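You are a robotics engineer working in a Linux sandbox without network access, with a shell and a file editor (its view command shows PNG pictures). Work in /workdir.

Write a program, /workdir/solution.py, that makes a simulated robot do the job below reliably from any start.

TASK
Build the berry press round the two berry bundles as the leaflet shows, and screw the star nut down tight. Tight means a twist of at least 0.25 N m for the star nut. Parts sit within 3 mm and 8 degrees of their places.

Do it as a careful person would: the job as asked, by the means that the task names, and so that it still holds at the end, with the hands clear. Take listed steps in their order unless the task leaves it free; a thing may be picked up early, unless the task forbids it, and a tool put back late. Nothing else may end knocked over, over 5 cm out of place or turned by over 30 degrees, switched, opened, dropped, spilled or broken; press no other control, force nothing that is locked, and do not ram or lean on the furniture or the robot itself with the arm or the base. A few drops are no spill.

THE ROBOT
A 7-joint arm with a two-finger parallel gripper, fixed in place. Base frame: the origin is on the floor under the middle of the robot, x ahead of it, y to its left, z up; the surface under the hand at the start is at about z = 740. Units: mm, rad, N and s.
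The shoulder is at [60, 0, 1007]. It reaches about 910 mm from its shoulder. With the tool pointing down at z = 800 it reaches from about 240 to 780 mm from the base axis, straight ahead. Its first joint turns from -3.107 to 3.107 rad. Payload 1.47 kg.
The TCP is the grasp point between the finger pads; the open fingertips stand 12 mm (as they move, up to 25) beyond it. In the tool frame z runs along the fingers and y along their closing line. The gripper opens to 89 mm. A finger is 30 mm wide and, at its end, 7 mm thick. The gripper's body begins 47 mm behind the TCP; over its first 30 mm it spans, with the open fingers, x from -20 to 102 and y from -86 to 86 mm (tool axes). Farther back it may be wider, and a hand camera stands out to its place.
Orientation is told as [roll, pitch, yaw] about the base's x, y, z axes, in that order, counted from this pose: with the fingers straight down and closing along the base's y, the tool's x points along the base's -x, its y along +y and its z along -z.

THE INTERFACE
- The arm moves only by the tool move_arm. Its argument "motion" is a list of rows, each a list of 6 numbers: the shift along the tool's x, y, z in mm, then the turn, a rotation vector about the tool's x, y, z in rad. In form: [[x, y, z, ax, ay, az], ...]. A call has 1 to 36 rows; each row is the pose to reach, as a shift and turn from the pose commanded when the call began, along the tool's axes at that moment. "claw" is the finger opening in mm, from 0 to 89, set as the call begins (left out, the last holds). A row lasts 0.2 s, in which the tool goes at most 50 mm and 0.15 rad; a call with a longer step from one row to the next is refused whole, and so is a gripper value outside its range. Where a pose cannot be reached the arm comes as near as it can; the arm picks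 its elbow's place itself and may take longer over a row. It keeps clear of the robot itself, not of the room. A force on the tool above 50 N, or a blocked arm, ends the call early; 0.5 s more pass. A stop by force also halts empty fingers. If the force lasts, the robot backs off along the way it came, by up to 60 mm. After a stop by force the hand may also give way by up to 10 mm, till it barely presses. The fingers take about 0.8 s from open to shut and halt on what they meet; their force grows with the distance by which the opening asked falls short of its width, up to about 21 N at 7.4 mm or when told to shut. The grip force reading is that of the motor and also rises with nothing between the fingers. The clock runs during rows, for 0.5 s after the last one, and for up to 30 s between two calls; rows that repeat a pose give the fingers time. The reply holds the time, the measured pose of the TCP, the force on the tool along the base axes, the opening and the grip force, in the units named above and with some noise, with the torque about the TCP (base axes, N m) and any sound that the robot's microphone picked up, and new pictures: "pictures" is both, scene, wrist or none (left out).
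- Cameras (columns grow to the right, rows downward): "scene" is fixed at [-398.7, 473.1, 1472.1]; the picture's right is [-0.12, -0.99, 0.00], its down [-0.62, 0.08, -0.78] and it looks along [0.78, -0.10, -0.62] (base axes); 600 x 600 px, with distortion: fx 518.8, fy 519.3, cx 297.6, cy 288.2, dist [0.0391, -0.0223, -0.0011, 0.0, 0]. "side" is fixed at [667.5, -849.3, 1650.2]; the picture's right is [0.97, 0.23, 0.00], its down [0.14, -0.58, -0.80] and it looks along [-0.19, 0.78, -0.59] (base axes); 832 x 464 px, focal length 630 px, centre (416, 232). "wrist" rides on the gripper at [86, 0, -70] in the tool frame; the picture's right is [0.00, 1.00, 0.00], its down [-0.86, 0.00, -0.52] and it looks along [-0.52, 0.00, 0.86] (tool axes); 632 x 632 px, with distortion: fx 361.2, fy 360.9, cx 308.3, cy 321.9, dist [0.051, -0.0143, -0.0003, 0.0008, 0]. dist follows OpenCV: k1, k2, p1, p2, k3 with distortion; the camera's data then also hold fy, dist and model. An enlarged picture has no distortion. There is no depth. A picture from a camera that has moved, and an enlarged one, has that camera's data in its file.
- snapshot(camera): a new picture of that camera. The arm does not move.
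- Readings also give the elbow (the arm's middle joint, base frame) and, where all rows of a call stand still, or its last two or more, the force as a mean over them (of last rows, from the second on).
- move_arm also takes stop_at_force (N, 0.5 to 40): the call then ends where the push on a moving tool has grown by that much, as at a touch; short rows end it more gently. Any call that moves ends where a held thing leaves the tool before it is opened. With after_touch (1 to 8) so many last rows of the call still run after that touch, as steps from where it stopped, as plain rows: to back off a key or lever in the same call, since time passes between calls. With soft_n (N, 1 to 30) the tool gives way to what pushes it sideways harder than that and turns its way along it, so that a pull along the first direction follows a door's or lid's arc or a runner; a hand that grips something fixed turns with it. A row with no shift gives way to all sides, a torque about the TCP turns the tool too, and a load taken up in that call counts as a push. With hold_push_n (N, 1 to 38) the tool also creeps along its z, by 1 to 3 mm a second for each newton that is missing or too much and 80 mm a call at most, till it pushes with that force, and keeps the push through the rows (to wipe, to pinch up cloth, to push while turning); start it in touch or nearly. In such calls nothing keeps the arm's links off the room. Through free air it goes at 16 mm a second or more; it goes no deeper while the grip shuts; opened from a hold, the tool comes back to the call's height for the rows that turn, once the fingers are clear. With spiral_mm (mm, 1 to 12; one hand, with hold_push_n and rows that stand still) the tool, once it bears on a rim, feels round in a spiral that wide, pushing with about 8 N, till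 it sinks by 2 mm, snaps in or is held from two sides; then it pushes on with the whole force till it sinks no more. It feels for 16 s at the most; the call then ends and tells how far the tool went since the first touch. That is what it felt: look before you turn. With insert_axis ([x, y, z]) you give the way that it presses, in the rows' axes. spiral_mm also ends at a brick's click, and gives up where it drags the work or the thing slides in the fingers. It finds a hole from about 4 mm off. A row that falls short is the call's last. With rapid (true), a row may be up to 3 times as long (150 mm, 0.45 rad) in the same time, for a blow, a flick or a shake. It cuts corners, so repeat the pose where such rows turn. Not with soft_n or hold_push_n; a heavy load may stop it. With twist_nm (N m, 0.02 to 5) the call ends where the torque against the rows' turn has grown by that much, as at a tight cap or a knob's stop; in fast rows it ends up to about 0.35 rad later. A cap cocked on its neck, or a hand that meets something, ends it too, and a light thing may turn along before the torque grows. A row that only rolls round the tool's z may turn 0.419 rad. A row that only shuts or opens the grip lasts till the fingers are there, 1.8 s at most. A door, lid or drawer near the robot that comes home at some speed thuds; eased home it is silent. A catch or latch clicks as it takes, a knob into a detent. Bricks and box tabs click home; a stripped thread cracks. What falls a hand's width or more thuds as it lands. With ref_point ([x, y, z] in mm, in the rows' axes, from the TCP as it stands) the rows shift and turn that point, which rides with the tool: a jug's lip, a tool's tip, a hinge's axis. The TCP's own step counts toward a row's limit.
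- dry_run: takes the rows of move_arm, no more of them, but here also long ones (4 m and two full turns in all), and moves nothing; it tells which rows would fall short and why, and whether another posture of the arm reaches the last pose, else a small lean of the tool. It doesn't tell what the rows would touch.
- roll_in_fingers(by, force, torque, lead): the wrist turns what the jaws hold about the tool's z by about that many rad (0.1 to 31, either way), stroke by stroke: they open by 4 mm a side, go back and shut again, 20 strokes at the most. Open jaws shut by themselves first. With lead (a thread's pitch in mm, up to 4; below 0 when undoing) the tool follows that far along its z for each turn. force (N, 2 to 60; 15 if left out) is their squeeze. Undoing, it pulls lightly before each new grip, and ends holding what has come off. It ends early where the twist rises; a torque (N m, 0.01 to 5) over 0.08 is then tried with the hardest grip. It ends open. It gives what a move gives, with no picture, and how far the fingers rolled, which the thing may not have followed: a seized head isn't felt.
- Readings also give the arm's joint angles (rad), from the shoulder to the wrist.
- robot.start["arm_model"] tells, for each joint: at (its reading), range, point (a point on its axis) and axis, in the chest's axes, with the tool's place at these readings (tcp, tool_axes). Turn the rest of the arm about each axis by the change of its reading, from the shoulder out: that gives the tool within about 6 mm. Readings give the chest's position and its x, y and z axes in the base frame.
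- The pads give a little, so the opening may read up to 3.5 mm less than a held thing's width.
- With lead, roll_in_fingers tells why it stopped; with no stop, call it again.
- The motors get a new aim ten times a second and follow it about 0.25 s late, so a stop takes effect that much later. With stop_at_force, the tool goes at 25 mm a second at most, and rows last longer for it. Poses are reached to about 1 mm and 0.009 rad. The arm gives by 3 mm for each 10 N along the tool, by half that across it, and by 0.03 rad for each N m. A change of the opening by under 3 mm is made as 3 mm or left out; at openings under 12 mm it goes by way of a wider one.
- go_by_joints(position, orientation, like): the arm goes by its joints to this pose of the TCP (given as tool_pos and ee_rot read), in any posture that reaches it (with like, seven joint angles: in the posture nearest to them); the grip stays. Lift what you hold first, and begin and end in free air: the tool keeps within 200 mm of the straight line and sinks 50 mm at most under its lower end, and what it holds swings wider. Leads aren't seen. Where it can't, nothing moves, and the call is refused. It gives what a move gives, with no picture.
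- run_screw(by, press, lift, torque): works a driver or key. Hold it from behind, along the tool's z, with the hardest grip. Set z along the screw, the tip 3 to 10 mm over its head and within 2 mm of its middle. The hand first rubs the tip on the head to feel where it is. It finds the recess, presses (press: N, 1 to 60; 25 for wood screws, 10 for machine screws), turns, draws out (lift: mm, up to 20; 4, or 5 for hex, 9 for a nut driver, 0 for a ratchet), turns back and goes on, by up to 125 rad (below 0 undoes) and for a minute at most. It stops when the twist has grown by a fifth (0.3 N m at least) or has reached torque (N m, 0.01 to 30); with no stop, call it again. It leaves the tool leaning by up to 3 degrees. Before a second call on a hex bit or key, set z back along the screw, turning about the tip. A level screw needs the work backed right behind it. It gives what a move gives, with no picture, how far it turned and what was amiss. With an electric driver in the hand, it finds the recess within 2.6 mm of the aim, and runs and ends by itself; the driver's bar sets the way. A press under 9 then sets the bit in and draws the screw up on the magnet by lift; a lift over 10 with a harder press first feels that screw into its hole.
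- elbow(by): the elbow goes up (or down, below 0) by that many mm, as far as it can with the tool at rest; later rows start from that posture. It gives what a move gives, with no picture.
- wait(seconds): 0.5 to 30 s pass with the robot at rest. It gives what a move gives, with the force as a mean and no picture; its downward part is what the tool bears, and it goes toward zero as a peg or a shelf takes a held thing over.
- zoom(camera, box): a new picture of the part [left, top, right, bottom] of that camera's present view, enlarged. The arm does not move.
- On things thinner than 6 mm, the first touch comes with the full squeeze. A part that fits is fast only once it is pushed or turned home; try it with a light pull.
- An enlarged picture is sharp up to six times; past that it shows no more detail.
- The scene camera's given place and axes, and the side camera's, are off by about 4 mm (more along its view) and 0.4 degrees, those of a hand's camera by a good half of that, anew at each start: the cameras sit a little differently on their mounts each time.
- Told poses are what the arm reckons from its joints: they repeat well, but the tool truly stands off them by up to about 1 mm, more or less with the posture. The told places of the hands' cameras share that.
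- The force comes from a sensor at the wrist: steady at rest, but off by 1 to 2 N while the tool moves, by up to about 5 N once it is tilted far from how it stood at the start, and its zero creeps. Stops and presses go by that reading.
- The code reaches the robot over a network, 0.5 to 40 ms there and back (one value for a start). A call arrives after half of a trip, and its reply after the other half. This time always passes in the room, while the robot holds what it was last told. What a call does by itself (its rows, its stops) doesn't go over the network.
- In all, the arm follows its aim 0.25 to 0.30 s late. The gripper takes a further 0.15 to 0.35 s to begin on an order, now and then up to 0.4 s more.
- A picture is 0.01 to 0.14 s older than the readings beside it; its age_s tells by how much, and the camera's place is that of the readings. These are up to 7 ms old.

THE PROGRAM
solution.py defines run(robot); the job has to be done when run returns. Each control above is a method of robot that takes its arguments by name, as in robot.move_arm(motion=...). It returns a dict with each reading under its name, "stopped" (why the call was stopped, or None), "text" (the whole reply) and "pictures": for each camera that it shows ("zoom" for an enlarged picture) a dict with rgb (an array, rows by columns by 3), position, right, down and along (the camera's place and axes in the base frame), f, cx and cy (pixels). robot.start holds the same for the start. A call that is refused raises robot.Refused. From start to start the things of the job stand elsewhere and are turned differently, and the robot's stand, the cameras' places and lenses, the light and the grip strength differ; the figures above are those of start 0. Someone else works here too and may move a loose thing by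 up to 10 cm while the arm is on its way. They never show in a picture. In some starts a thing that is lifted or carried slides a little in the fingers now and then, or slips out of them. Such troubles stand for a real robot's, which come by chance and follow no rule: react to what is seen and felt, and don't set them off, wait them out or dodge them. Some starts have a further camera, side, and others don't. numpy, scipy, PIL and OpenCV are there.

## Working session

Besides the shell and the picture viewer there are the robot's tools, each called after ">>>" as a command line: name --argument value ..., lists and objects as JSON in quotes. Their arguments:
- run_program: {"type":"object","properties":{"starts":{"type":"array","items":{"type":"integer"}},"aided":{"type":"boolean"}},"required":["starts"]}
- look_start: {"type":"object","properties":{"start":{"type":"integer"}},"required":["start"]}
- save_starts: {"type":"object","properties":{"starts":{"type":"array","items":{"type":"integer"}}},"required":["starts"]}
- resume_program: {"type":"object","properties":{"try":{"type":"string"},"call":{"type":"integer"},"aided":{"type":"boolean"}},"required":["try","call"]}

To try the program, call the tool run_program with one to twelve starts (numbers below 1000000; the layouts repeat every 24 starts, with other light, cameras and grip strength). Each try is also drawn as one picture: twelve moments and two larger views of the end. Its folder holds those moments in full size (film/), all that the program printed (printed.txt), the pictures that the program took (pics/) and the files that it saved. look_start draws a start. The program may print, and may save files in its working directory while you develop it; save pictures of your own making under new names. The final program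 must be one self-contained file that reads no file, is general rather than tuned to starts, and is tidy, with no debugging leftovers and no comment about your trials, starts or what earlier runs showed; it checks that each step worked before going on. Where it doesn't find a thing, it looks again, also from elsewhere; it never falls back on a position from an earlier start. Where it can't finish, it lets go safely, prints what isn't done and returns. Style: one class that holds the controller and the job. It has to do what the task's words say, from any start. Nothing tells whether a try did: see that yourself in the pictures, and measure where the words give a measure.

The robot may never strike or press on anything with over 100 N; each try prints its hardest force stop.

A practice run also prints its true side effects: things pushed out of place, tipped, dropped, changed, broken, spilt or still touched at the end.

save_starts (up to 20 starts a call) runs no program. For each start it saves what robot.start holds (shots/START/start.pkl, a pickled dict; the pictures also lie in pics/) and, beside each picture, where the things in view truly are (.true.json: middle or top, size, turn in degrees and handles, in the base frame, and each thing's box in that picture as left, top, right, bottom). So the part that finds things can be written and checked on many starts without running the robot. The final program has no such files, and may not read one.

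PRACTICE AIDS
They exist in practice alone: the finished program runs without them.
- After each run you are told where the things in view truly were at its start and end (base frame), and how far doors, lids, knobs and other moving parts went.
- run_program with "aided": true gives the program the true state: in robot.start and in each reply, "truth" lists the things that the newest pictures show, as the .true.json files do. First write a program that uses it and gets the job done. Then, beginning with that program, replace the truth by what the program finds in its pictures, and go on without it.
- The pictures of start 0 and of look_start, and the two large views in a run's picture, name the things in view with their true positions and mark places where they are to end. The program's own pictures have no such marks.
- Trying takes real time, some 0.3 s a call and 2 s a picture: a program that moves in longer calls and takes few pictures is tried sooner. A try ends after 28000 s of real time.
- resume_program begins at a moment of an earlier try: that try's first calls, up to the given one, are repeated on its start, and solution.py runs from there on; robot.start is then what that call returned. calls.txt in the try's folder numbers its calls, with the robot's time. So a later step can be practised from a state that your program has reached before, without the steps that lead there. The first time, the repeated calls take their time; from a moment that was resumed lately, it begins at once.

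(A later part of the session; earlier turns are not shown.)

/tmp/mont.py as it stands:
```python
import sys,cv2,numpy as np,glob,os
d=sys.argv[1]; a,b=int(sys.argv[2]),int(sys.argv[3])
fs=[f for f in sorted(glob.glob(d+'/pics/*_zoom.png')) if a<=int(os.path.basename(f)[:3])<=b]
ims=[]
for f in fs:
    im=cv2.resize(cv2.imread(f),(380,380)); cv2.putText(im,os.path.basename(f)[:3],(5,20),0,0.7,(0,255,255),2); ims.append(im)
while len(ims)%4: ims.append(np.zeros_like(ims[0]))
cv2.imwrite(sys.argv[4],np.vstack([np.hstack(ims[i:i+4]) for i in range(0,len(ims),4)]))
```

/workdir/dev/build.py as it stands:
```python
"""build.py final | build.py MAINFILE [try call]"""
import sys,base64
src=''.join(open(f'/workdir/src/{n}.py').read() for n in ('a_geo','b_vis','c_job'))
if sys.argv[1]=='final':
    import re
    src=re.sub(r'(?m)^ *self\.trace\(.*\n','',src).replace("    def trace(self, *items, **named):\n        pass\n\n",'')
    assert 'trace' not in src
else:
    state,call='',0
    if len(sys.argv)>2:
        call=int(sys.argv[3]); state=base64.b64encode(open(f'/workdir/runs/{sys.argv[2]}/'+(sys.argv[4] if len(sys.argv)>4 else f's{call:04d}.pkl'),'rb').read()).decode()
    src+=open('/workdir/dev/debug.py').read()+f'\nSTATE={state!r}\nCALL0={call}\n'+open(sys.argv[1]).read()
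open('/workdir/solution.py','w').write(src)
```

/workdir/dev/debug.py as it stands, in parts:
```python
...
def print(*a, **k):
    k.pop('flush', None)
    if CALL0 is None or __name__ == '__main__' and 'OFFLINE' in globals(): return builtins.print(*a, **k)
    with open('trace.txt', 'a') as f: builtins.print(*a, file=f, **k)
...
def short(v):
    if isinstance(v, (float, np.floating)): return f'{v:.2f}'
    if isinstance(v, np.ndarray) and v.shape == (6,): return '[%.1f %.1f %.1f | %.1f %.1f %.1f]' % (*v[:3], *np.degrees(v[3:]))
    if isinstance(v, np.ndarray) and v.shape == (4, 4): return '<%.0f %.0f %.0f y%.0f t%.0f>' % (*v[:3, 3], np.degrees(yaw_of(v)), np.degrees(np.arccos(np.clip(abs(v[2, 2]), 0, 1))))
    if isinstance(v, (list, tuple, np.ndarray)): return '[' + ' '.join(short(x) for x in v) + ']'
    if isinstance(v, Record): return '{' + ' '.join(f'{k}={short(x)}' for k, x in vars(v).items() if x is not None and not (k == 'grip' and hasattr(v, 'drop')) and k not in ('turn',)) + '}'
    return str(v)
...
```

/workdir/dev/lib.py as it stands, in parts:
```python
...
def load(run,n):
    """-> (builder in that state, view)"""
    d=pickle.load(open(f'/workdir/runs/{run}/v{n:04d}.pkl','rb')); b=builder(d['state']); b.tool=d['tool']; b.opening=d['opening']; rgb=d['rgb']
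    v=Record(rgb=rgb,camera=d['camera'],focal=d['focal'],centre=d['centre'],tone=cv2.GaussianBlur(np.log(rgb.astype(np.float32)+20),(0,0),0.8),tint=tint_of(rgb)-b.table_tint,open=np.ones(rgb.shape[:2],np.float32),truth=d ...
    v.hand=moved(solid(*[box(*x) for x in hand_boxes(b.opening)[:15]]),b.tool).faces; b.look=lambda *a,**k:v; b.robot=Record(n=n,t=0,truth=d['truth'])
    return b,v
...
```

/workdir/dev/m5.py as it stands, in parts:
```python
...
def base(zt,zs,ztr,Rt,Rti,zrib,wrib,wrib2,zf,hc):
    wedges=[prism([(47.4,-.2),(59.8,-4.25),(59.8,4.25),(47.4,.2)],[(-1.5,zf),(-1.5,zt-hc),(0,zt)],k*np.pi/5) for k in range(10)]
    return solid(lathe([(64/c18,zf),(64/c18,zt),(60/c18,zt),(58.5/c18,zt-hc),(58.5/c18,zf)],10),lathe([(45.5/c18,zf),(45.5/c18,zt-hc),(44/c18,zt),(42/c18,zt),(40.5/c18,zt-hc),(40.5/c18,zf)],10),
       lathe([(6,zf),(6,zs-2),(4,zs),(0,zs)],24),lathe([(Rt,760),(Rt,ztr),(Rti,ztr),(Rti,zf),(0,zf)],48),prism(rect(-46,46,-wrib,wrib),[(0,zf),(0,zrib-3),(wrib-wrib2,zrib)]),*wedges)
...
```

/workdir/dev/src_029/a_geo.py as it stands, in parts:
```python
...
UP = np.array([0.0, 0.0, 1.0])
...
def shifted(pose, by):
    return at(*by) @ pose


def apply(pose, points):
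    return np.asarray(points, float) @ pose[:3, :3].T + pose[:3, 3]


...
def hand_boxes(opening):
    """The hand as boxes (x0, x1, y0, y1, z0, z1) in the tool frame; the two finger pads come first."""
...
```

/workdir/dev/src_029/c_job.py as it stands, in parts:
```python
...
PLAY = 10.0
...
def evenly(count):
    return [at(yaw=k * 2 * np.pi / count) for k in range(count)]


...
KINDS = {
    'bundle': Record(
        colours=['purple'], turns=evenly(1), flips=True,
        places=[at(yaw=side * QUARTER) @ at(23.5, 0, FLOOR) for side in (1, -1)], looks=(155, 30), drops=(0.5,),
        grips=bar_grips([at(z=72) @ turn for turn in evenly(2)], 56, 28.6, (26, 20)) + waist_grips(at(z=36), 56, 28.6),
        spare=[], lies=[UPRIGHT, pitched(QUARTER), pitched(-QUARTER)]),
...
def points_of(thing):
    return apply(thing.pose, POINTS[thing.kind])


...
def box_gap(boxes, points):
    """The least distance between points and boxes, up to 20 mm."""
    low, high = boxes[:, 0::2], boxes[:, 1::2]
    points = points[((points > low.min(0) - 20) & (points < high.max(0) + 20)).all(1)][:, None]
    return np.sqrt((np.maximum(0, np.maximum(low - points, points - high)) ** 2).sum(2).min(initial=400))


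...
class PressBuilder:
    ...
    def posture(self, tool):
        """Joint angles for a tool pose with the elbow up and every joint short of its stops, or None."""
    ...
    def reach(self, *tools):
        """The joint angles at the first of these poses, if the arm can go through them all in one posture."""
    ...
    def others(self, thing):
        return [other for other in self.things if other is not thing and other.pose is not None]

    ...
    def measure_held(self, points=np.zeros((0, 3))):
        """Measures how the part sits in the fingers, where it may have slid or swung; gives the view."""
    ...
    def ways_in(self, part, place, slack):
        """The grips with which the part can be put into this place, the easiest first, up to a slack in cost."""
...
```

>>> resume_program --try "029_start233" --call 180 --aided true

```text
start 233: the program ran to its end; ended at 416 s after 70 calls; force stops 0; side effects: none; picture: runs/031_start233/film.png
truly, at the start (base frame, mm): berry bundle middle [587.0, 522.0, 776.0], turned 91.0 degrees; berry bundle middle [383.0, 670.0, 776.0], turned -39.0 degrees; oak stave middle [228.0, 579.0, 798.0], turned -52.0 degrees; oak stave middle [255.0, 545.0, 798.0], turned -52.0 degrees; oak stave middle [282.0, 510.0, 798.0], turned -52.0 degrees; oak stave middle [309.0, 475.0, 798.0], turned -52.0 degrees; oak stave middle [336.0, 440.0, 798.0], turned -52.0 degrees; oak stave middle [671.0, 141.0, 798.0], turned -73.0 degrees; oak stave middle [684.0, 99.0, 798.0], turned -73.0 degrees; oak stave middle [697.0, 57.0, 798.0], turned -73.0 degrees; oak stave middle [710.0, 15.0, 798.0], turned -73.0 degrees; oak stave middle [723.0, -27.0, 798.0], turned -73.0 degrees; black hoop middle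 [452.0, 549.0, 747.0], turned 50.0 degrees; rimmed top hoop middle [726.0, 249.0, 748.0], turned 139.0 degrees; pressing plate middle [567.0, 191.0, 760.0], turned -179.0 degrees; pressing block middle [475.0, 270.0, 751.0], turned -103.0 degrees
truly, at the end (base frame, mm): berry bundle middle [571.0, 392.0, 798.0], turned 134.0 degrees; berry bundle middle [604.0, 358.0, 798.0], turned -45.0 degrees; oak stave middle [226.0, 582.0, 798.0], turned -52.0 degrees; oak stave middle [253.0, 547.0, 798.0], turned -52.0 degrees; oak stave middle [550.0, 412.0, 812.0], turned -45.0 degrees; oak stave middle [579.0, 426.0, 812.0], turned -82.0 degrees; oak stave middle [611.0, 421.0, 812.0], turned -117.0 degrees; oak stave middle [671.0, 141.0, 798.0], turned -73.0 degrees; oak stave middle [684.0, 99.0, 798.0], turned -73.0 degrees; oak stave middle [697.0, 57.0, 798.0], turned -73.0 degrees; oak stave middle [710.0, 15.0, 798.0], turned -73.0 degrees; oak stave middle [723.0, -27.0, 798.0], turned -73.0 degrees; black hoop middle [452.0, 549.0, 747.0], turned 50.0 degrees; rimmed top hoop middle [726.0, 249.0, 748.0], turned 139.0 degrees; pressing plate middle [567.0, 191.0, 760.0], turned -179.0 degrees; pressing block middle [475.0, 270.0, 751.0], turned -103.0 degrees
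DONE
```

```bash
cd /workdir && cut -c1-230 runs/031_start233/trace.txt
```

```text
in_hand [-72.1 -0.1 81.1 | -99.4 100.7 -42.2]
#183 t299 held stave quality=0.93 slid=[0.6 -0.0 0.6 | -0.5 0.3 0.3] | err [-0.45 -0.16 0.02] yaw 1 tilt 1/1
#183 t299 base base quality=0.87 off=[0.0 0.3 0.1 | 0.0 0.1 0.3]
#187 t306 held stave quality=0.92 slid=[-1.5 0.3 1.3 | -0.3 0.3 0.1] | err [-0.23 -0.84 1.90] yaw -0 tilt 0/0
#187 t306 base base quality=0.84 off=[-0.1 0.2 0.2 | 0.1 0.1 0.1]
delivered False in_hand [-72.7 0.9 84.1 | -100.6 100.6 -42.5]
#191 t314 held stave quality=0.92 slid=[-0.0 0.5 1.1 | -0.2 0.0 -0.1] | err [0.37 -1.09 0.40] yaw -0 tilt 0/0
#191 t314 base rack quality=0.78 off=[-1.0 -0.3 0.3 | 0.0 -0.0 0.7]
#195 t320 held stave quality=0.92 slid=[-0.3 -0.4 0.1 | -0.1 -0.2 -0.2] | err [0.22 -0.85 0.24] yaw -1 tilt 0/0
#195 t320 base rack quality=0.76 off=[-1.2 -0.5 -0.6 | 0.0 -0.0 0.8]
#197 t324 lowered stave left=[-0.34 0.59 -0.18] force=[1.00 0.10 0.30]
== #199 stave cpu 3
#202 t330 inspect stave quality=0.90 share=0.95 <308 476 748 y128 t0> | err [-0.17 -1.32 0.23] yaw 0 tilt 0/0
#202 t330 plan stave plan=[<0 8 108 y-90 t46> 12 base 4 5.49]
#205 t342 confirm stave quality=0.92 mean=0.92 | err [-0.60 -1.33 0.72] yaw -0 tilt 0/0
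#209 t347 confirm stave quality=0.94 mean=0.92 | err [-0.62 -1.32 0.72] yaw -0 tilt 0/0
#210 t348 gripped stave width=12 opening=12.20 force=27.50
#214 t355 held stave quality=0.92 slid=[-0.3 -0.2 0.5 | -0.2 0.2 -0.1] | err [0.37 -0.15 -0.10] yaw -0 tilt 0/0
#214 t355 base base quality=0.88 off=[-0.1 0.3 -0.1 | 0.0 0.1 0.3]
#218 t362 held stave quality=0.92 slid=[0.4 0.5 0.3 | -0.2 0.1 -0.1] | err [1.01 -1.16 -0.36] yaw -0 tilt 0/0
#218 t362 base rack quality=0.77 off=[0.2 -0.2 -0.4 | 0.0 0.0 0.6]
#222 t368 held stave quality=0.92 slid=[-0.3 0.1 -0.1 | -0.2 0.0 -0.2] | err [1.05 -1.31 -0.20] yaw -1 tilt 1/0
#222 t368 base rack quality=0.80 off=[0.0 -0.3 -1.2 | 0.0 -0.0 0.6]
#224 t372 lowered stave left=[0.03 0.34 0.27] force=[0.90 0.00 0.20]
#229 t378 inspect stave quality=0.85 share=0.98 <305 477 748 y130 t0> | err [-0.71 -1.06 0.02] yaw 2 tilt 0/0
#229 t378 plan stave plan=[<0 7 109 y-90 t38> 12 base 7 5.64]
#232 t391 confirm stave quality=0.93 mean=0.92 | err [-0.64 -1.27 0.55] yaw -0 tilt 0/0
#236 t395 confirm stave quality=0.96 mean=0.94 | err [-0.38 -1.08 -0.29] yaw -0 tilt 0/0
#237 t396 gripped stave width=12 opening=12.20 force=27.70
#241 t402 held stave quality=0.96 slid=[0.0 0.1 -0.1 | 0.6 0.0 0.1] | err [-0.22 -0.37 -0.73] yaw 0 tilt 0/0
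#241 t402 base base quality=0.86 off=[-0.1 0.2 -0.0 | 0.0 0.0 0.3]
#245 t409 held stave quality=0.90 slid=[-0.2 0.7 -0.4 | 0.0 0.1 -0.1] | err [-0.65 -0.10 0.07] yaw -0 tilt 0/0
#245 t409 base base quality=0.79 off=[-0.4 0.1 0.1 | 0.0 0.0 0.3]
#246 t412 lowered stave left=[-0.60 0.20 -0.30] force=[0.50 -0.20 -0.10]
#250 t416 seated stave quality=0.96 off=[0.2 0.7 0.5 | 0.1 0.0 -0.3] | err [-0.67 -1.14 0.28] yaw -0 tilt 0/0
```

```bash
cd /workdir && cat > dev/m_peek.py <<'E'
def main(b):
    r = b.robot
    print(r.start['text'][:900])
    s = r.snapshot(camera='wrist')
    for t in s['truth']:
        if 'stave' in t['name'] or 'rack' in t['name']: print({k: t[k] for k in t if k not in ('box', 'handles')})
    print(short(b.tool), b.tool)
E
python dev/build.py dev/m_peek.py 030_start233 196 held179.pkl; ls dev/*.py | tr '\n' ' '; sed -n '/^def hand_boxes/,/^def /p' src/a_geo.py src/b_vis.py; grep -n "rack" src/a_geo.py src/b_vis.py
```

```text
dev/base.py dev/build.py dev/c1.py dev/debug.py dev/e1.py dev/ev.py dev/final_027.py dev/final_029.py dev/geo.py dev/k1.py dev/k10.py dev/k11.py dev/k12.py dev/k13.py dev/k14.py dev/k15.py dev/k16.py dev/k17.py dev/k18.py dev/k19.py dev/k2.py dev/k20.py dev/k21.py dev/k22.py dev/k23.py dev/k3.py dev/k30.py dev/k31.py dev/k32.py dev/k33.py dev/k34.py dev/k35.py dev/k36.py dev/k37.py dev/k38.py dev/k4.py dev/k40.py dev/k41.py dev/k42.py dev/k43.py dev/k44.py dev/k45.py dev/k46.py dev/k47.py dev/k48.py dev/k49.py dev/k5.py dev/k50.py dev/k51.py dev/k6.py dev/k7.py dev/k8.py dev/k9.py dev/kin.py dev/lib.py dev/m1.py dev/m2.py dev/m3.py dev/m4.py dev/m5.py dev/m6.py dev/m7.py dev/m_3st.py dev/m_all.py dev/m_drop.py dev/m_drop2.py dev/m_near.py dev/m_nut.py dev/m_peek.py dev/m_plate.py dev/m_r233.py dev/m_slide.py dev/m_survey.py dev/m_x1.py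 dev/mont.py dev/p1.py dev/p2.py dev/p3.py dev/p4.py dev/showlog.py dev/smoke.py dev/tile.py dev/unused.py dev/vis.py def hand_boxes(opening):
    """The hand as boxes (x0, x1, y0, y1, z0, z1) in the tool frame; the two finger pads come first."""
    half, tip = opening / 2, finger_tip(opening)
    finger = [(16, 0, 7, 40, 0), (9, 7, 13, 46, 8), (14, -4, 10, 62, 40), (7, 13, 20, 70, 40), (7, 20, 27, 75, 46),
              (7, 27, 37, 85, 53), (7, 37, 47, 95, 58)]
    boxes = [(-x, x, *sorted((side * (half + y0), side * (half + y1))), tip - back, tip - front)
             for x, y0, y1, back, front in finger for side in (1, -1)]
    body = [(-20, 28, -51, 51, -80, -47), (-39, 37, -51, 51, -150, -80), (-56, -32, -17, 17, -119, -82),
            (76, 108, -14, 14, -100, -64), (35, 80, -14, 14, -128, -92), (-48, 48, -48, 48, -300, -150)]
    return np.array(boxes + body)


# ---------------------------------------------------------------- pictures

def project(view, points):
src/a_geo.py:182:    'rack': solid(box(-105, 105, -24, 24, 0, 26)),
```

>>> resume_program --try "029_start233" --call 196 --aided true

```text
start 233: the program ran to its end; ended at 316 s after 1 calls; force stops 0; side effects: berry stave is still touched; picture: runs/032_start233/film.png
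truly, at the start (base frame, mm): berry bundle middle [587.0, 522.0, 776.0], turned 91.0 degrees; berry bundle middle [383.0, 670.0, 776.0], turned -39.0 degrees; oak stave middle [228.0, 579.0, 798.0], turned -52.0 degrees; oak stave middle [255.0, 545.0, 798.0], turned -52.0 degrees; oak stave middle [282.0, 510.0, 798.0], turned -52.0 degrees; oak stave middle [309.0, 475.0, 798.0], turned -52.0 degrees; oak stave middle [336.0, 440.0, 798.0], turned -52.0 degrees; oak stave middle [671.0, 141.0, 798.0], turned -73.0 degrees; oak stave middle [684.0, 99.0, 798.0], turned -73.0 degrees; oak stave middle [697.0, 57.0, 798.0], turned -73.0 degrees; oak stave middle [710.0, 15.0, 798.0], turned -73.0 degrees; oak stave middle [723.0, -27.0, 798.0], turned -73.0 degrees; black hoop middle [452.0, 549.0, 747.0], turned 50.0 degrees; rimmed top hoop middle [726.0, 249.0, 748.0], turned 139.0 degrees; pressing plate middle [567.0, 191.0, 760.0], turned -179.0 degrees; pressing block middle [475.0, 270.0, 751.0], turned -103.0 degrees
truly, at the end (base frame, mm): berry bundle middle [571.0, 392.0, 798.0], turned 134.0 degrees; berry bundle middle [604.0, 358.0, 798.0], turned -45.0 degrees; oak stave middle [228.0, 580.0, 798.0], turned -52.0 degrees; oak stave middle [255.0, 545.0, 798.0], turned -52.0 degrees; oak stave middle [281.0, 512.0, 813.0], turned -52.0 degrees; oak stave middle [579.0, 426.0, 812.0], turned -82.0 degrees; oak stave middle [611.0, 421.0, 812.0], turned -117.0 degrees; oak stave middle [671.0, 141.0, 798.0], turned -73.0 degrees; oak stave middle [684.0, 99.0, 798.0], turned -73.0 degrees; oak stave middle [697.0, 57.0, 798.0], turned -73.0 degrees; oak stave middle [710.0, 15.0, 798.0], turned -73.0 degrees; oak stave middle [723.0, -27.0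, 798.0], turned -73.0 degrees; black hoop middle [452.0, 549.0, 747.0], turned 50.0 degrees; rimmed top hoop middle [726.0, 249.0, 748.0], turned 139.0 degrees; pressing plate middle [567.0, 191.0, 760.0], turned -179.0 degrees; pressing block middle [475.0, 270.0, 751.0], turned -103.0 degrees
DONE
```

```bash
cd /workdir && cut -c1-330 runs/032_start233/trace.txt; cat dev/lib.py | head -40; cat dev/k49.py | head -30
```

```text
time: 316.1
tool_pos: [273.3, 504.7, 871.7]
ee_rot: [-0.024, 0.82, -2.497]
ft_force: [1.0, 0.1, -0.1]
moment: [-0.02, 0.09, 0.05]
opening: 12.2
grasp_force: 27.8
joint angles: [1.182, 0.185, 0.033, 2.272, -1.723, 0.393, 2.136]
elbow: [99.0, 98.0, 1284.9]
joints allow a turn about the tool's z of: [0.873, -5.061]
chest position: [-0.0, 0.0, 1006.8]
chest axes: [[1.0, 0.0, 0.0], [0.0, 1.0, 0.0], [0.0, 0.0, 1.0]]
stopped in row 8: the force on the tool changed by as much as was asked; the commanded pose now lies on the row's line, as far along as the tool got
{'name': 'oak stave', 'centre': [228.0, 580.0, 798.0], 'size': [12.0, 24.0, 100.0], 'yaw': -52.0, 'tilt': 0, 'foot_top_z': [748.0, 848.0]}
{'name': 'oak stave', 'centre': [255.0, 545.0, 798.0], 'size': [12.0, 24.0, 100.0], 'yaw': -52.0, 'tilt': 0, 'foot_top_z': [748.0, 848.0]}
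{'name': 'oak stave', 'centre': [281.0, 512.0, 813.0], 'size': [12.0, 24.0, 100.0], 'yaw': -52.0, 'tilt': 1, 'foot_top_z': [763.0, 864.0]}
{'name': 'oak stave', 'centre': [579.0, 426.0, 812.0], 'size': [12.0, 24.0, 100.0], 'yaw': -82.0, 'tilt': 0, 'foot_top_z': [762.0, 862.0]}
{'name': 'oak stave', 'centre': [611.0, 421.0, 812.0], 'size': [12.0, 24.0, 100.0], 'yaw': -117.0, 'tilt': 0, 'foot_top_z': [762.0, 862.0]}
{'name': 'oak stave', 'centre': [671.0, 141.0, 798.0], 'size': [12.0, 24.0, 100.0], 'yaw': -73.0, 'tilt': 0, 'foot_top_z': [748.0, 848.0]}
{'name': 'oak stave', 'centre': [684.0, 99.0, 798.0], 'size': [12.0, 24.0, 100.0], 'yaw': -73.0, 'tilt': 0, 'foot_top_z': [748.0, 848.0]}
{'name': 'oak stave', 'centre': [697.0, 57.0, 798.0], 'size': [12.0, 24.0, 100.0], 'yaw': -73.0, 'tilt': 0, 'foot_top_z': [748.0, 848.0]}
{'name': 'oak stave', 'centre': [710.0, 15.0, 798.0], 'size': [12.0, 24.0, 100.0], 'yaw': -73.0, 'tilt': 0, 'foot_top_z': [748.0, 848.0]}
{'name': 'oak stave', 'centre': [723.0, -27.0, 798.0], 'size': [12.0, 24.0, 100.0], 'yaw': -73.0, 'tilt': 0, 'foot_top_z': [748.0, 848.0]}
<273 505 872 y37 t47> [[  0.55   0.61   0.57 273.3 ]
 [  0.41  -0.79   0.46 504.7 ]
 [  0.73  -0.02  -0.68 871.7 ]
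 [  0.     0.     0.     1.  ]]
import sys,pickle,json,glob,time
exec(''.join(open(f'/workdir/src/{n}.py').read() for n in ('a_geo','b_vis','c_job')))
CALL0=0;STATE='';OFFLINE=1
exec(open('/workdir/dev/debug.py').read())
def load(run,n):
    """-> (builder in that state, view)"""
    d=pickle.load(open(f'/workdir/runs/{run}/v{n:04d}.pkl','rb')); b=builder(d['state']); b.tool=d['tool']; b.opening=d['opening']; rgb=d['rgb']
    v=Record(rgb=rgb,camera=d['camera'],focal=d['focal'],centre=d['centre'],tone=cv2.GaussianBlur(np.log(rgb.astype(np.float32)+20),(0,0),0.8),tint=tint_of(rgb)-b.table_tint,open=np.ones(rgb.shape[:2],np.float32),truth=d['truth'],n=n)
    v.hand=moved(solid(*[box(*x) for x in hand_boxes(b.opening)[:15]]),b.tool).faces; b.look=lambda *a,**k:v; b.robot=Record(n=n,t=0,truth=d['truth'])
    return b,v
def builder(state):
    if isinstance(state,str): state=open('/workdir/runs/'+state,'rb').read()
    b=Debug.__new__(Debug); d=pickle.loads(state); f,c=d.pop('lens_'); vars(b).update(d); b.lens=Record(focal=f,centre=c); b.robot=Record(n=0,t=0,truth=None)
    for t in b.things: t.last_pose=getattr(t,'last_pose',None); t.views=[]; t.put_off=getattr(t,'put_off',False)
    return b
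def overlay(v,meshes,k=1,blockers=np.zeros((0,4,3)),gap=1.0):
    im=cv2.resize(np.ascontiguousarray(v.rgb[:,:,::-1]),None,fx=k,fy=k,interpolation=cv2.INTER_CUBIC)
    for m in meshes:
        P,_=visible_edges(m,v.camera[:3,3],blockers,gap)
        for u,w in (project(v,P)+.5)*k-.5:
            if 0<=u<im.shape[1]-1 and 0<=w<im.shape[0]-1: im[int(round(w)):int(round(w))+2,int(round(u)):int(round(u))+2]=(0,255,0)
    return im
def sheet(ims,cols,size=None,out='/workdir/dev/t.png'):
    if size: ims=[cv2.resize(i,(size,size),interpolation=cv2.INTER_AREA) for i in ims]
    ims=list(ims)
    while len(ims)%cols: ims.append(ims[0]*0)
    cv2.imwrite(out,np.vstack([np.hstack(ims[k:k+cols]) for k in range(0,len(ims),cols)]))
def truth(s):
    out={}
    for f in glob.glob(f'/workdir/shots/{s%24}/pics/*.true.json'):
        for t in json.load(open(f))['things']:
            if t['name'] in NAMES: out[(t['name'],*t['centre'])]=(NAMES[t['name']],at(t['centre'][0],t['centre'][1],t['foot_top_z'][0],np.radians(t['yaw'])))
    return list(out.values())

exec(open('/workdir/dev/lib.py').read())
import re
for run in sys.argv[1:]:
    txt=open(f'/workdir/runs/{run}/trace.txt').read()
    first=int(re.findall(r'#(\d+) t\d+ held top hoop',txt)[-1]); print(run)
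    for f in sorted(glob.glob(f'/workdir/runs/{run}/v*.pkl')):
        n=int(f[-8:-4])
        if n<first: continue
        d=pickle.load(open(f,'rb')); t=[x for x in d['truth'] if x['name']=='rimmed top hoop']
        l=re.search(rf'#{n} t\d+ (\w+ [a-z ]+?) q',txt)
        print('  ',n,l and l.group(1),t and (t[0]['centre'],t[0]['yaw'],t[0]['tilt']))
```

```bash
cd /workdir && python dev/build.py dev/m_peek.py 030_start233 241 held179.pkl; cat > dev/k52.py <<'E'
exec(open('/workdir/dev/lib.py').read())
b,v=load('031_start233',187)
b.reading={'joint angles':[0]*7}
part=b.held
b.measure_held()
places=[p for p in KINDS['stave'].places if not any(t.place is not None and np.allclose(p,t.place) for t in b.things)]
pose=b.tool@b.in_hand
place=min((places[0]@turn for turn in evenly(2)),key=lambda p:norm((b.base.pose@p)[:3,:3]-pose[:3,:3]))
goal=b.base.pose@place
for drop in (0.5,4,7,10):
    tool=shifted(goal,UP*drop)@inv(b.in_hand)
    print('drop',drop,'reach',b.reach(tool,shifted(tool,UP*110)))
    for o in b.others(part):
        P=apply(inv(tool),points_of(o))
        g=[box_gap(hand_boxes(12+play),P+[0,0,back]) for back,play in ((0,0),(0,PLAY),(12,PLAY),(30,PLAY),(60,PLAY))]
        if min(g)<8:
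            hb=hand_boxes(22); k=np.argmin([box_gap(hb[i:i+1],P) for i in range(len(hb))])
            print('   ',o.kind,short(o.pose),short(g),hb[k])
for w in b.ways_in(part,places[0],6)[:14]: print(short(w.grip.tool),w.grip.width,short(w.grip.cost),w.drop,short(w.cost))
E
python dev/k52.py
```

```text
#187 t0 held stave quality=0.89 slid=[-1.6 0.4 1.4 | -0.3 0.3 0.1] | err [-0.22 -0.81 2.08] yaw -0 tilt 0/0
drop 0.5 reach [ 0.57  0.43  0.    2.17 -0.58 -0.29  0.41]
    stave <579 426 762 y99 t0> [3.98 5.07 16.28 20.00 20.00] [-16.    16.    11.    18.   -14.94  25.06]
drop 4 reach [ 0.57  0.42  0.    2.17 -0.61 -0.28  0.44]
    stave <579 426 762 y99 t0> [6.44 7.19 18.69 20.00 20.00] [-16.    16.    11.    18.   -14.94  25.06]
drop 7 reach [ 0.57  0.42  0.    2.16 -0.63 -0.27  0.46]
drop 10 reach [ 0.56  0.41  0.    2.16 -0.66 -0.27  0.48]
<0 8 108 y-90 t46> 12 3.63 4 5.23
<0 9 106 y-90 t55> 12 4.08 4 5.34
<-0 -7 109 y-90 t38> 12 3.23 7 5.37
<0 7 109 y-90 t38> 12 3.23 7 5.37
<0 9 106 y-90 t55> 12 4.08 0.5 5.37
<0 8 108 y-90 t46> 12 3.63 7 5.41
<0 6 110 y-90 t16> 12 2.51 0.5 5.54
<0 6 110 y-90 t46> 12 4.01 4 5.61
<0 10 105 y-90 t46> 12 4.01 4 5.61
<0 11 104 y-90 t55> 12 4.46 4 5.71
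<0 7 109 y-90 t55> 12 4.46 4 5.71
<0 4 111 y-90 t38> 12 3.61 7 5.74
<-0 -4 111 y-90 t38> 12 3.61 7 5.74
<0 9 107 y-90 t38> 12 3.61 7 5.74
```

>>> resume_program --try "029_start233" --call 241 --aided true

```text
start 233: the program ran to its end; ended at 393 s after 1 calls; force stops 0; side effects: berry stave is still touched; picture: runs/033_start233/film.png
truly, at the start (base frame, mm): berry bundle middle [587.0, 522.0, 776.0], turned 91.0 degrees; berry bundle middle [383.0, 670.0, 776.0], turned -39.0 degrees; oak stave middle [228.0, 579.0, 798.0], turned -52.0 degrees; oak stave middle [255.0, 545.0, 798.0], turned -52.0 degrees; oak stave middle [282.0, 510.0, 798.0], turned -52.0 degrees; oak stave middle [309.0, 475.0, 798.0], turned -52.0 degrees; oak stave middle [336.0, 440.0, 798.0], turned -52.0 degrees; oak stave middle [671.0, 141.0, 798.0], turned -73.0 degrees; oak stave middle [684.0, 99.0, 798.0], turned -73.0 degrees; oak stave middle [697.0, 57.0, 798.0], turned -73.0 degrees; oak stave middle [710.0, 15.0, 798.0], turned -73.0 degrees; oak stave middle [723.0, -27.0, 798.0], turned -73.0 degrees; black hoop middle [452.0, 549.0, 747.0], turned 50.0 degrees; rimmed top hoop middle [726.0, 249.0, 748.0], turned 139.0 degrees; pressing plate middle [567.0, 191.0, 760.0], turned -179.0 degrees; pressing block middle [475.0, 270.0, 751.0], turned -103.0 degrees
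truly, at the end (base frame, mm): berry bundle middle [571.0, 392.0, 798.0], turned 134.0 degrees; berry bundle middle [604.0, 358.0, 798.0], turned -45.0 degrees; oak stave middle [225.0, 581.0, 798.0], turned -53.0 degrees; oak stave middle [252.0, 546.0, 798.0], turned -53.0 degrees; oak stave middle [279.0, 509.0, 798.0], turned -53.0 degrees; oak stave middle [579.0, 426.0, 812.0], turned -82.0 degrees; oak stave middle [611.0, 421.0, 812.0], turned -117.0 degrees; oak stave middle [671.0, 141.0, 798.0], turned -73.0 degrees; oak stave middle [684.0, 99.0, 798.0], turned -73.0 degrees; oak stave middle [697.0, 57.0, 798.0], turned -73.0 degrees; oak stave middle [710.0, 15.0, 798.0], turned -73.0 degrees; oak stave middle [723.0, -27.0, 798.0], turned -73.0 degrees; black hoop middle [452.0, 549.0, 747.0], turned 50.0 degrees; rimmed top hoop middle [726.0, 249.0, 748.0], turned 139.0 degrees; pressing plate middle [567.0, 191.0, 760.0], turned -179.0 degrees; pressing block middle [475.0, 270.0, 751.0], turned -103.0 degrees
DONE
```

```bash
cd /workdir && cut -c1-330 runs/033_start233/trace.txt | head -20; python /tmp/mont.py runs/029_start233 276 320 /tmp/m1.png; sed -n '/^def finger_tip/,/^def /p' src/a_geo.py src/b_vis.py
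```

```text
time: 392.9
tool_pos: [278.6, 508.3, 876.2]
ee_rot: [0.014, 0.64, -2.506]
ft_force: [0.8, 0.2, 3.5]
mean force: [0.56, 0.04, 2.02]
moment: [-0.01, 0.06, 0.02]
opening: 0.0
grasp_force: 21.8
joint angles: [1.159, 0.194, 0.038, 2.236, -1.161, 0.374, 1.597]
elbow: [101.2, 99.0, 1283.8]
joints allow a turn about the tool's z of: [1.396, -4.712]
chest position: [-0.0, 0.0, 1006.8]
chest axes: [[1.0, 0.0, 0.0], [0.0, 1.0, 0.0001], [0.0, -0.0001, 1.0]]
{'name': 'oak stave', 'centre': [225.0, 581.0, 798.0], 'size': [12.0, 24.0, 100.0], 'yaw': -53.0, 'tilt': 0, 'foot_top_z': [748.0, 848.0]}
{'name': 'oak stave', 'centre': [252.0, 546.0, 798.0], 'size': [12.0, 24.0, 100.0], 'yaw': -53.0, 'tilt': 0, 'foot_top_z': [748.0, 848.0]}
{'name': 'oak stave', 'centre': [279.0, 509.0, 798.0], 'size': [12.0, 24.0, 100.0], 'yaw': -53.0, 'tilt': 3, 'foot_top_z': [748.0, 848.0]}
{'name': 'oak stave', 'centre': [579.0, 426.0, 812.0], 'size': [12.0, 24.0, 100.0], 'yaw': -82.0, 'tilt': 0, 'foot_top_z': [762.0, 862.0]}
{'name': 'oak stave', 'centre': [611.0, 421.0, 812.0], 'size': [12.0, 24.0, 100.0], 'yaw': -117.0, 'tilt': 0, 'foot_top_z': [762.0, 862.0]}
{'name': 'oak stave', 'centre': [671.0, 141.0, 798.0], 'size': [12.0, 24.0, 100.0], 'yaw': -73.0, 'tilt': 0, 'foot_top_z': [748.0, 848.0]}
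{'name': 'oak stave', 'centre': [684.0, 99.0, 798.0], 'size': [12.0, 24.0, 100.0], 'yaw': -73.0, 'tilt': 0, 'foot_top_z': [748.0, 848.0]}
def finger_tip(opening):
    """How far the finger tips stand beyond the TCP."""
    return np.sqrt(55 ** 2 - (opening / 2 - 9) ** 2) - 29.9


def hand_boxes(opening):
```

View /tmp/m1.png

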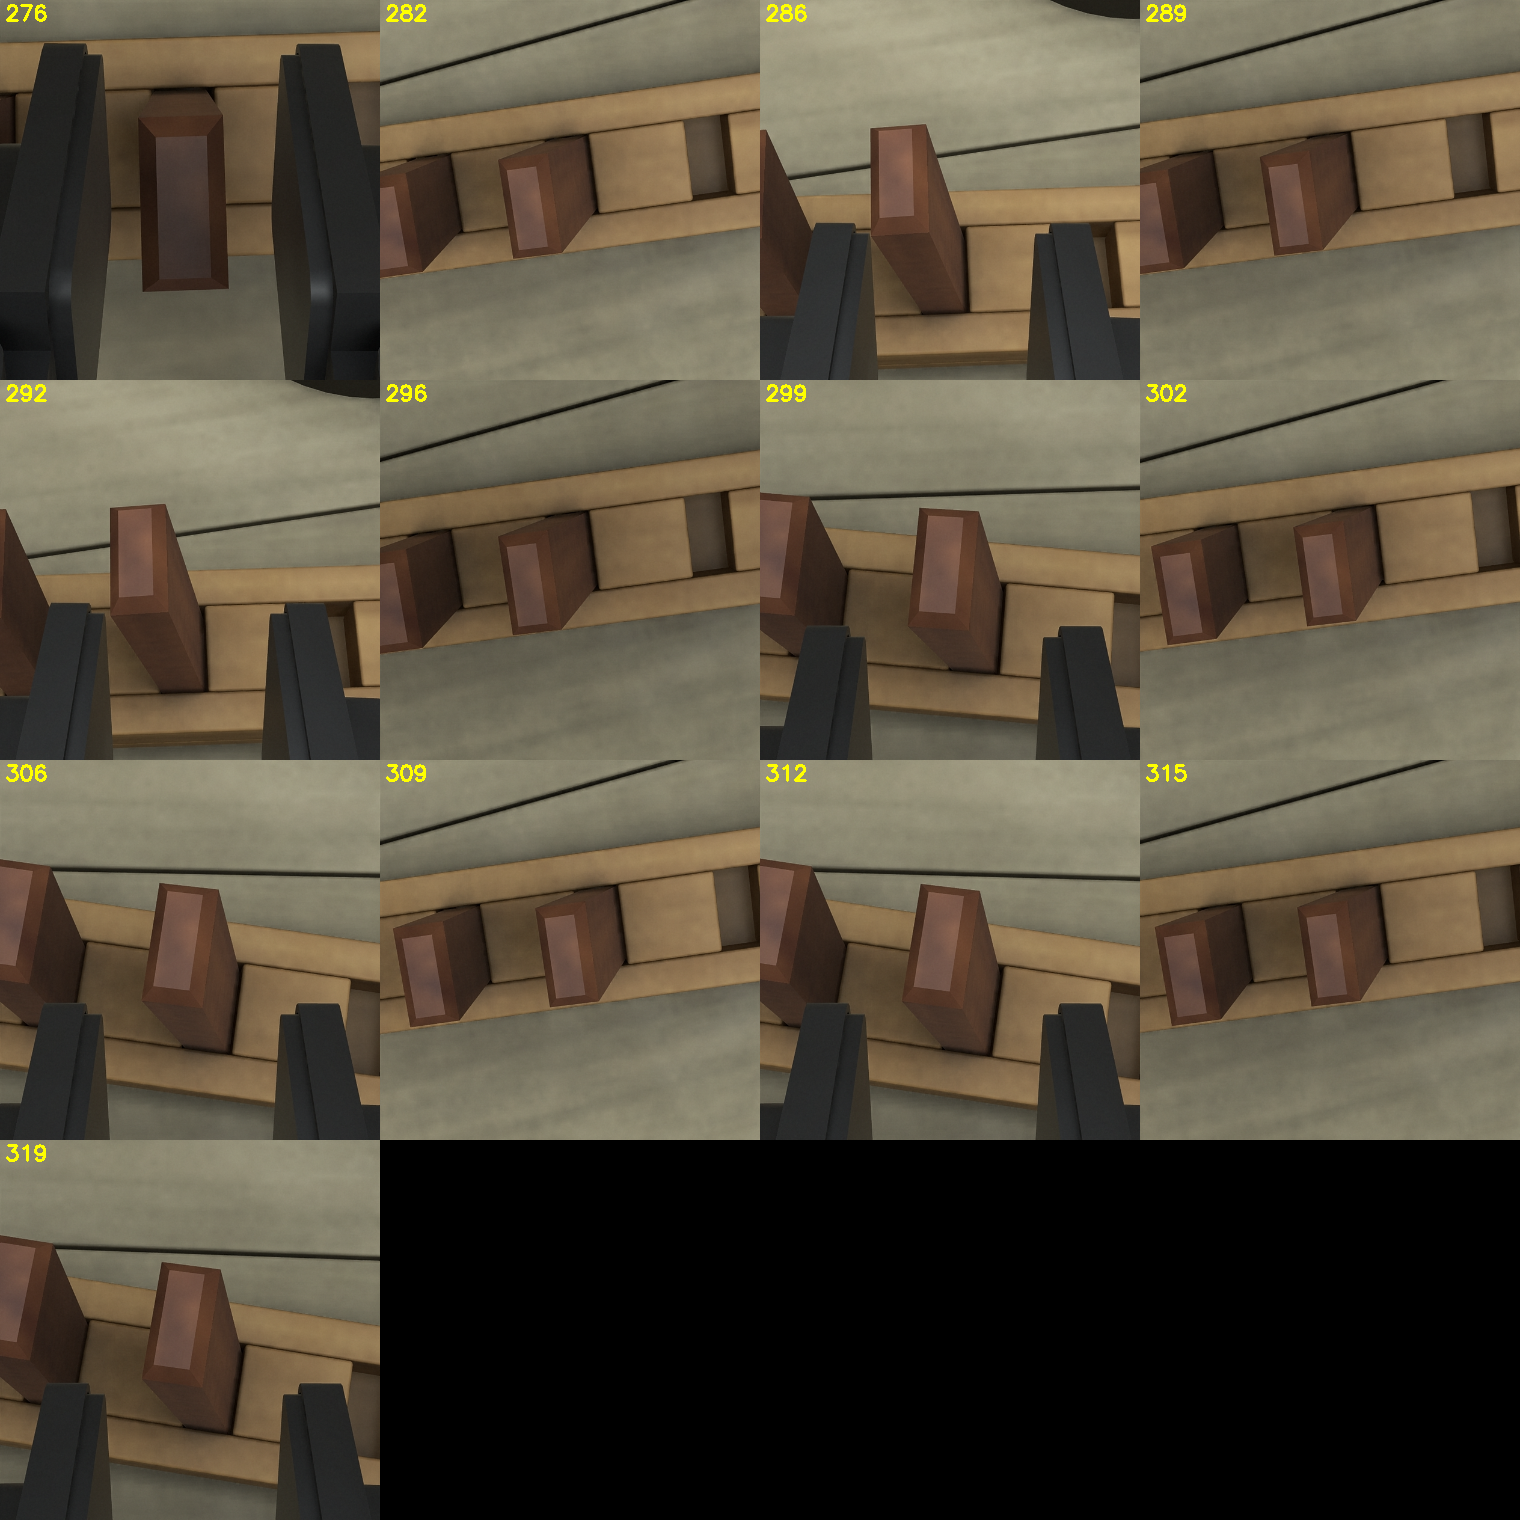

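```bash
cd /workdir && cat > dev/k52.py <<'E'
exec(open('/workdir/dev/lib.py').read())
for run,n in (('031_start233',187),('031_start233',214),('031_start233',183)):
    b,v=load(run,n)
    part=b.held
    b.measure_held()
    places=[p for p in KINDS['stave'].places if not any(t.place is not None and np.allclose(p,t.place) for t in b.things)]
    pose=b.tool@b.in_hand
    place=min((places[0]@turn for turn in evenly(2)),key=lambda p:norm((b.base.pose@p)[:3,:3]-pose[:3,:3]))
    goal=b.base.pose@place
    for h in (0,4,26,50,80,100,110,114,120):
        tool=shifted(goal,UP*h)@inv(b.in_hand)
        print(h,b.posture(tool))
print(b.joint_range)
E
python dev/k52.py
```

```text
#187 t0 held stave quality=0.89 slid=[-1.6 0.4 1.4 | -0.3 0.3 0.1] | err [-0.22 -0.81 2.08] yaw -0 tilt 0/0
0 [ 0.57  0.43  0.    2.17 -0.57 -0.29  0.41]
4 [ 0.57  0.42  0.    2.17 -0.61 -0.28  0.44]
26 [ 0.83  0.38  0.    1.97  1.66 -0.03 -1.63]
50 [ 0.82  0.32  0.    2.04  1.33 -0.02 -1.3 ]
80 [ 0.79  0.24  0.    2.11  0.92 -0.   -0.91]
100 [ 0.77  0.2   0.    2.13  0.69  0.03 -0.7 ]
110 [ 0.76  0.18  0.    2.13  0.6   0.04 -0.62]
114 [ 0.75  0.17  0.    2.13  0.57  0.05 -0.59]
120 [ 0.75  0.16  0.    2.13  0.52  0.07 -0.54]
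#214 t0 held stave quality=0.92 slid=[-0.3 0.1 0.5 | -0.3 0.2 -0.0] | err [0.35 -0.14 -0.07] yaw -0 tilt 0/0
0 [ 0.58  0.44  0.    2.18 -0.52 -0.31  0.36]
4 [ 0.57  0.43  0.    2.18 -0.56 -0.3   0.4 ]
26 [ 0.83  0.39  0.    1.95  1.76 -0.02 -1.72]
50 [ 0.83  0.33  0.    2.02  1.43 -0.03 -1.4 ]
80 [ 0.8   0.25  0.    2.09  1.02 -0.01 -1.  ]
100 [ 0.78  0.21  0.    2.12  0.77  0.02 -0.77]
110 [ 0.76  0.19  0.    2.13  0.67  0.03 -0.68]
114 [ 0.76  0.18  0.    2.13  0.63  0.04 -0.65]
120 [ 0.75  0.17  0.    2.13  0.58  0.05 -0.6 ]
#183 t0 held stave quality=0.90 slid=[0.5 0.1 0.7 | -0.2 0.2 0.5] | err [-0.75 -0.00 0.03] yaw 1 tilt 1/0
0 [ 0.6   0.44  0.    2.19 -0.43 -0.31  0.29]
4 [ 0.6   0.43  0.    2.19 -0.46 -0.3   0.31]
26 [ 0.56  0.38  0.    2.16 -0.68 -0.24  0.51]
50 [ 0.83  0.33  0.    2.02  1.42 -0.04 -1.39]
80 [ 0.8   0.25  0.    2.11  0.96 -0.02 -0.95]
100 [ 0.77  0.2   0.    2.14  0.7   0.   -0.7 ]
110 [ 0.76  0.18  0.    2.14  0.59  0.02 -0.61]
114 [ 0.75  0.18  0.    2.14  0.56  0.03 -0.58]
120 [ 0.75  0.16  0.    2.14  0.51  0.04 -0.53]
[[-3.05  3.05]
 [-2.02  2.06]
 [-3.05  3.05]
 [-0.05  3.16]
 [-3.05  3.05]
 [-1.66  3.11]
 [-3.05  3.05]]
```

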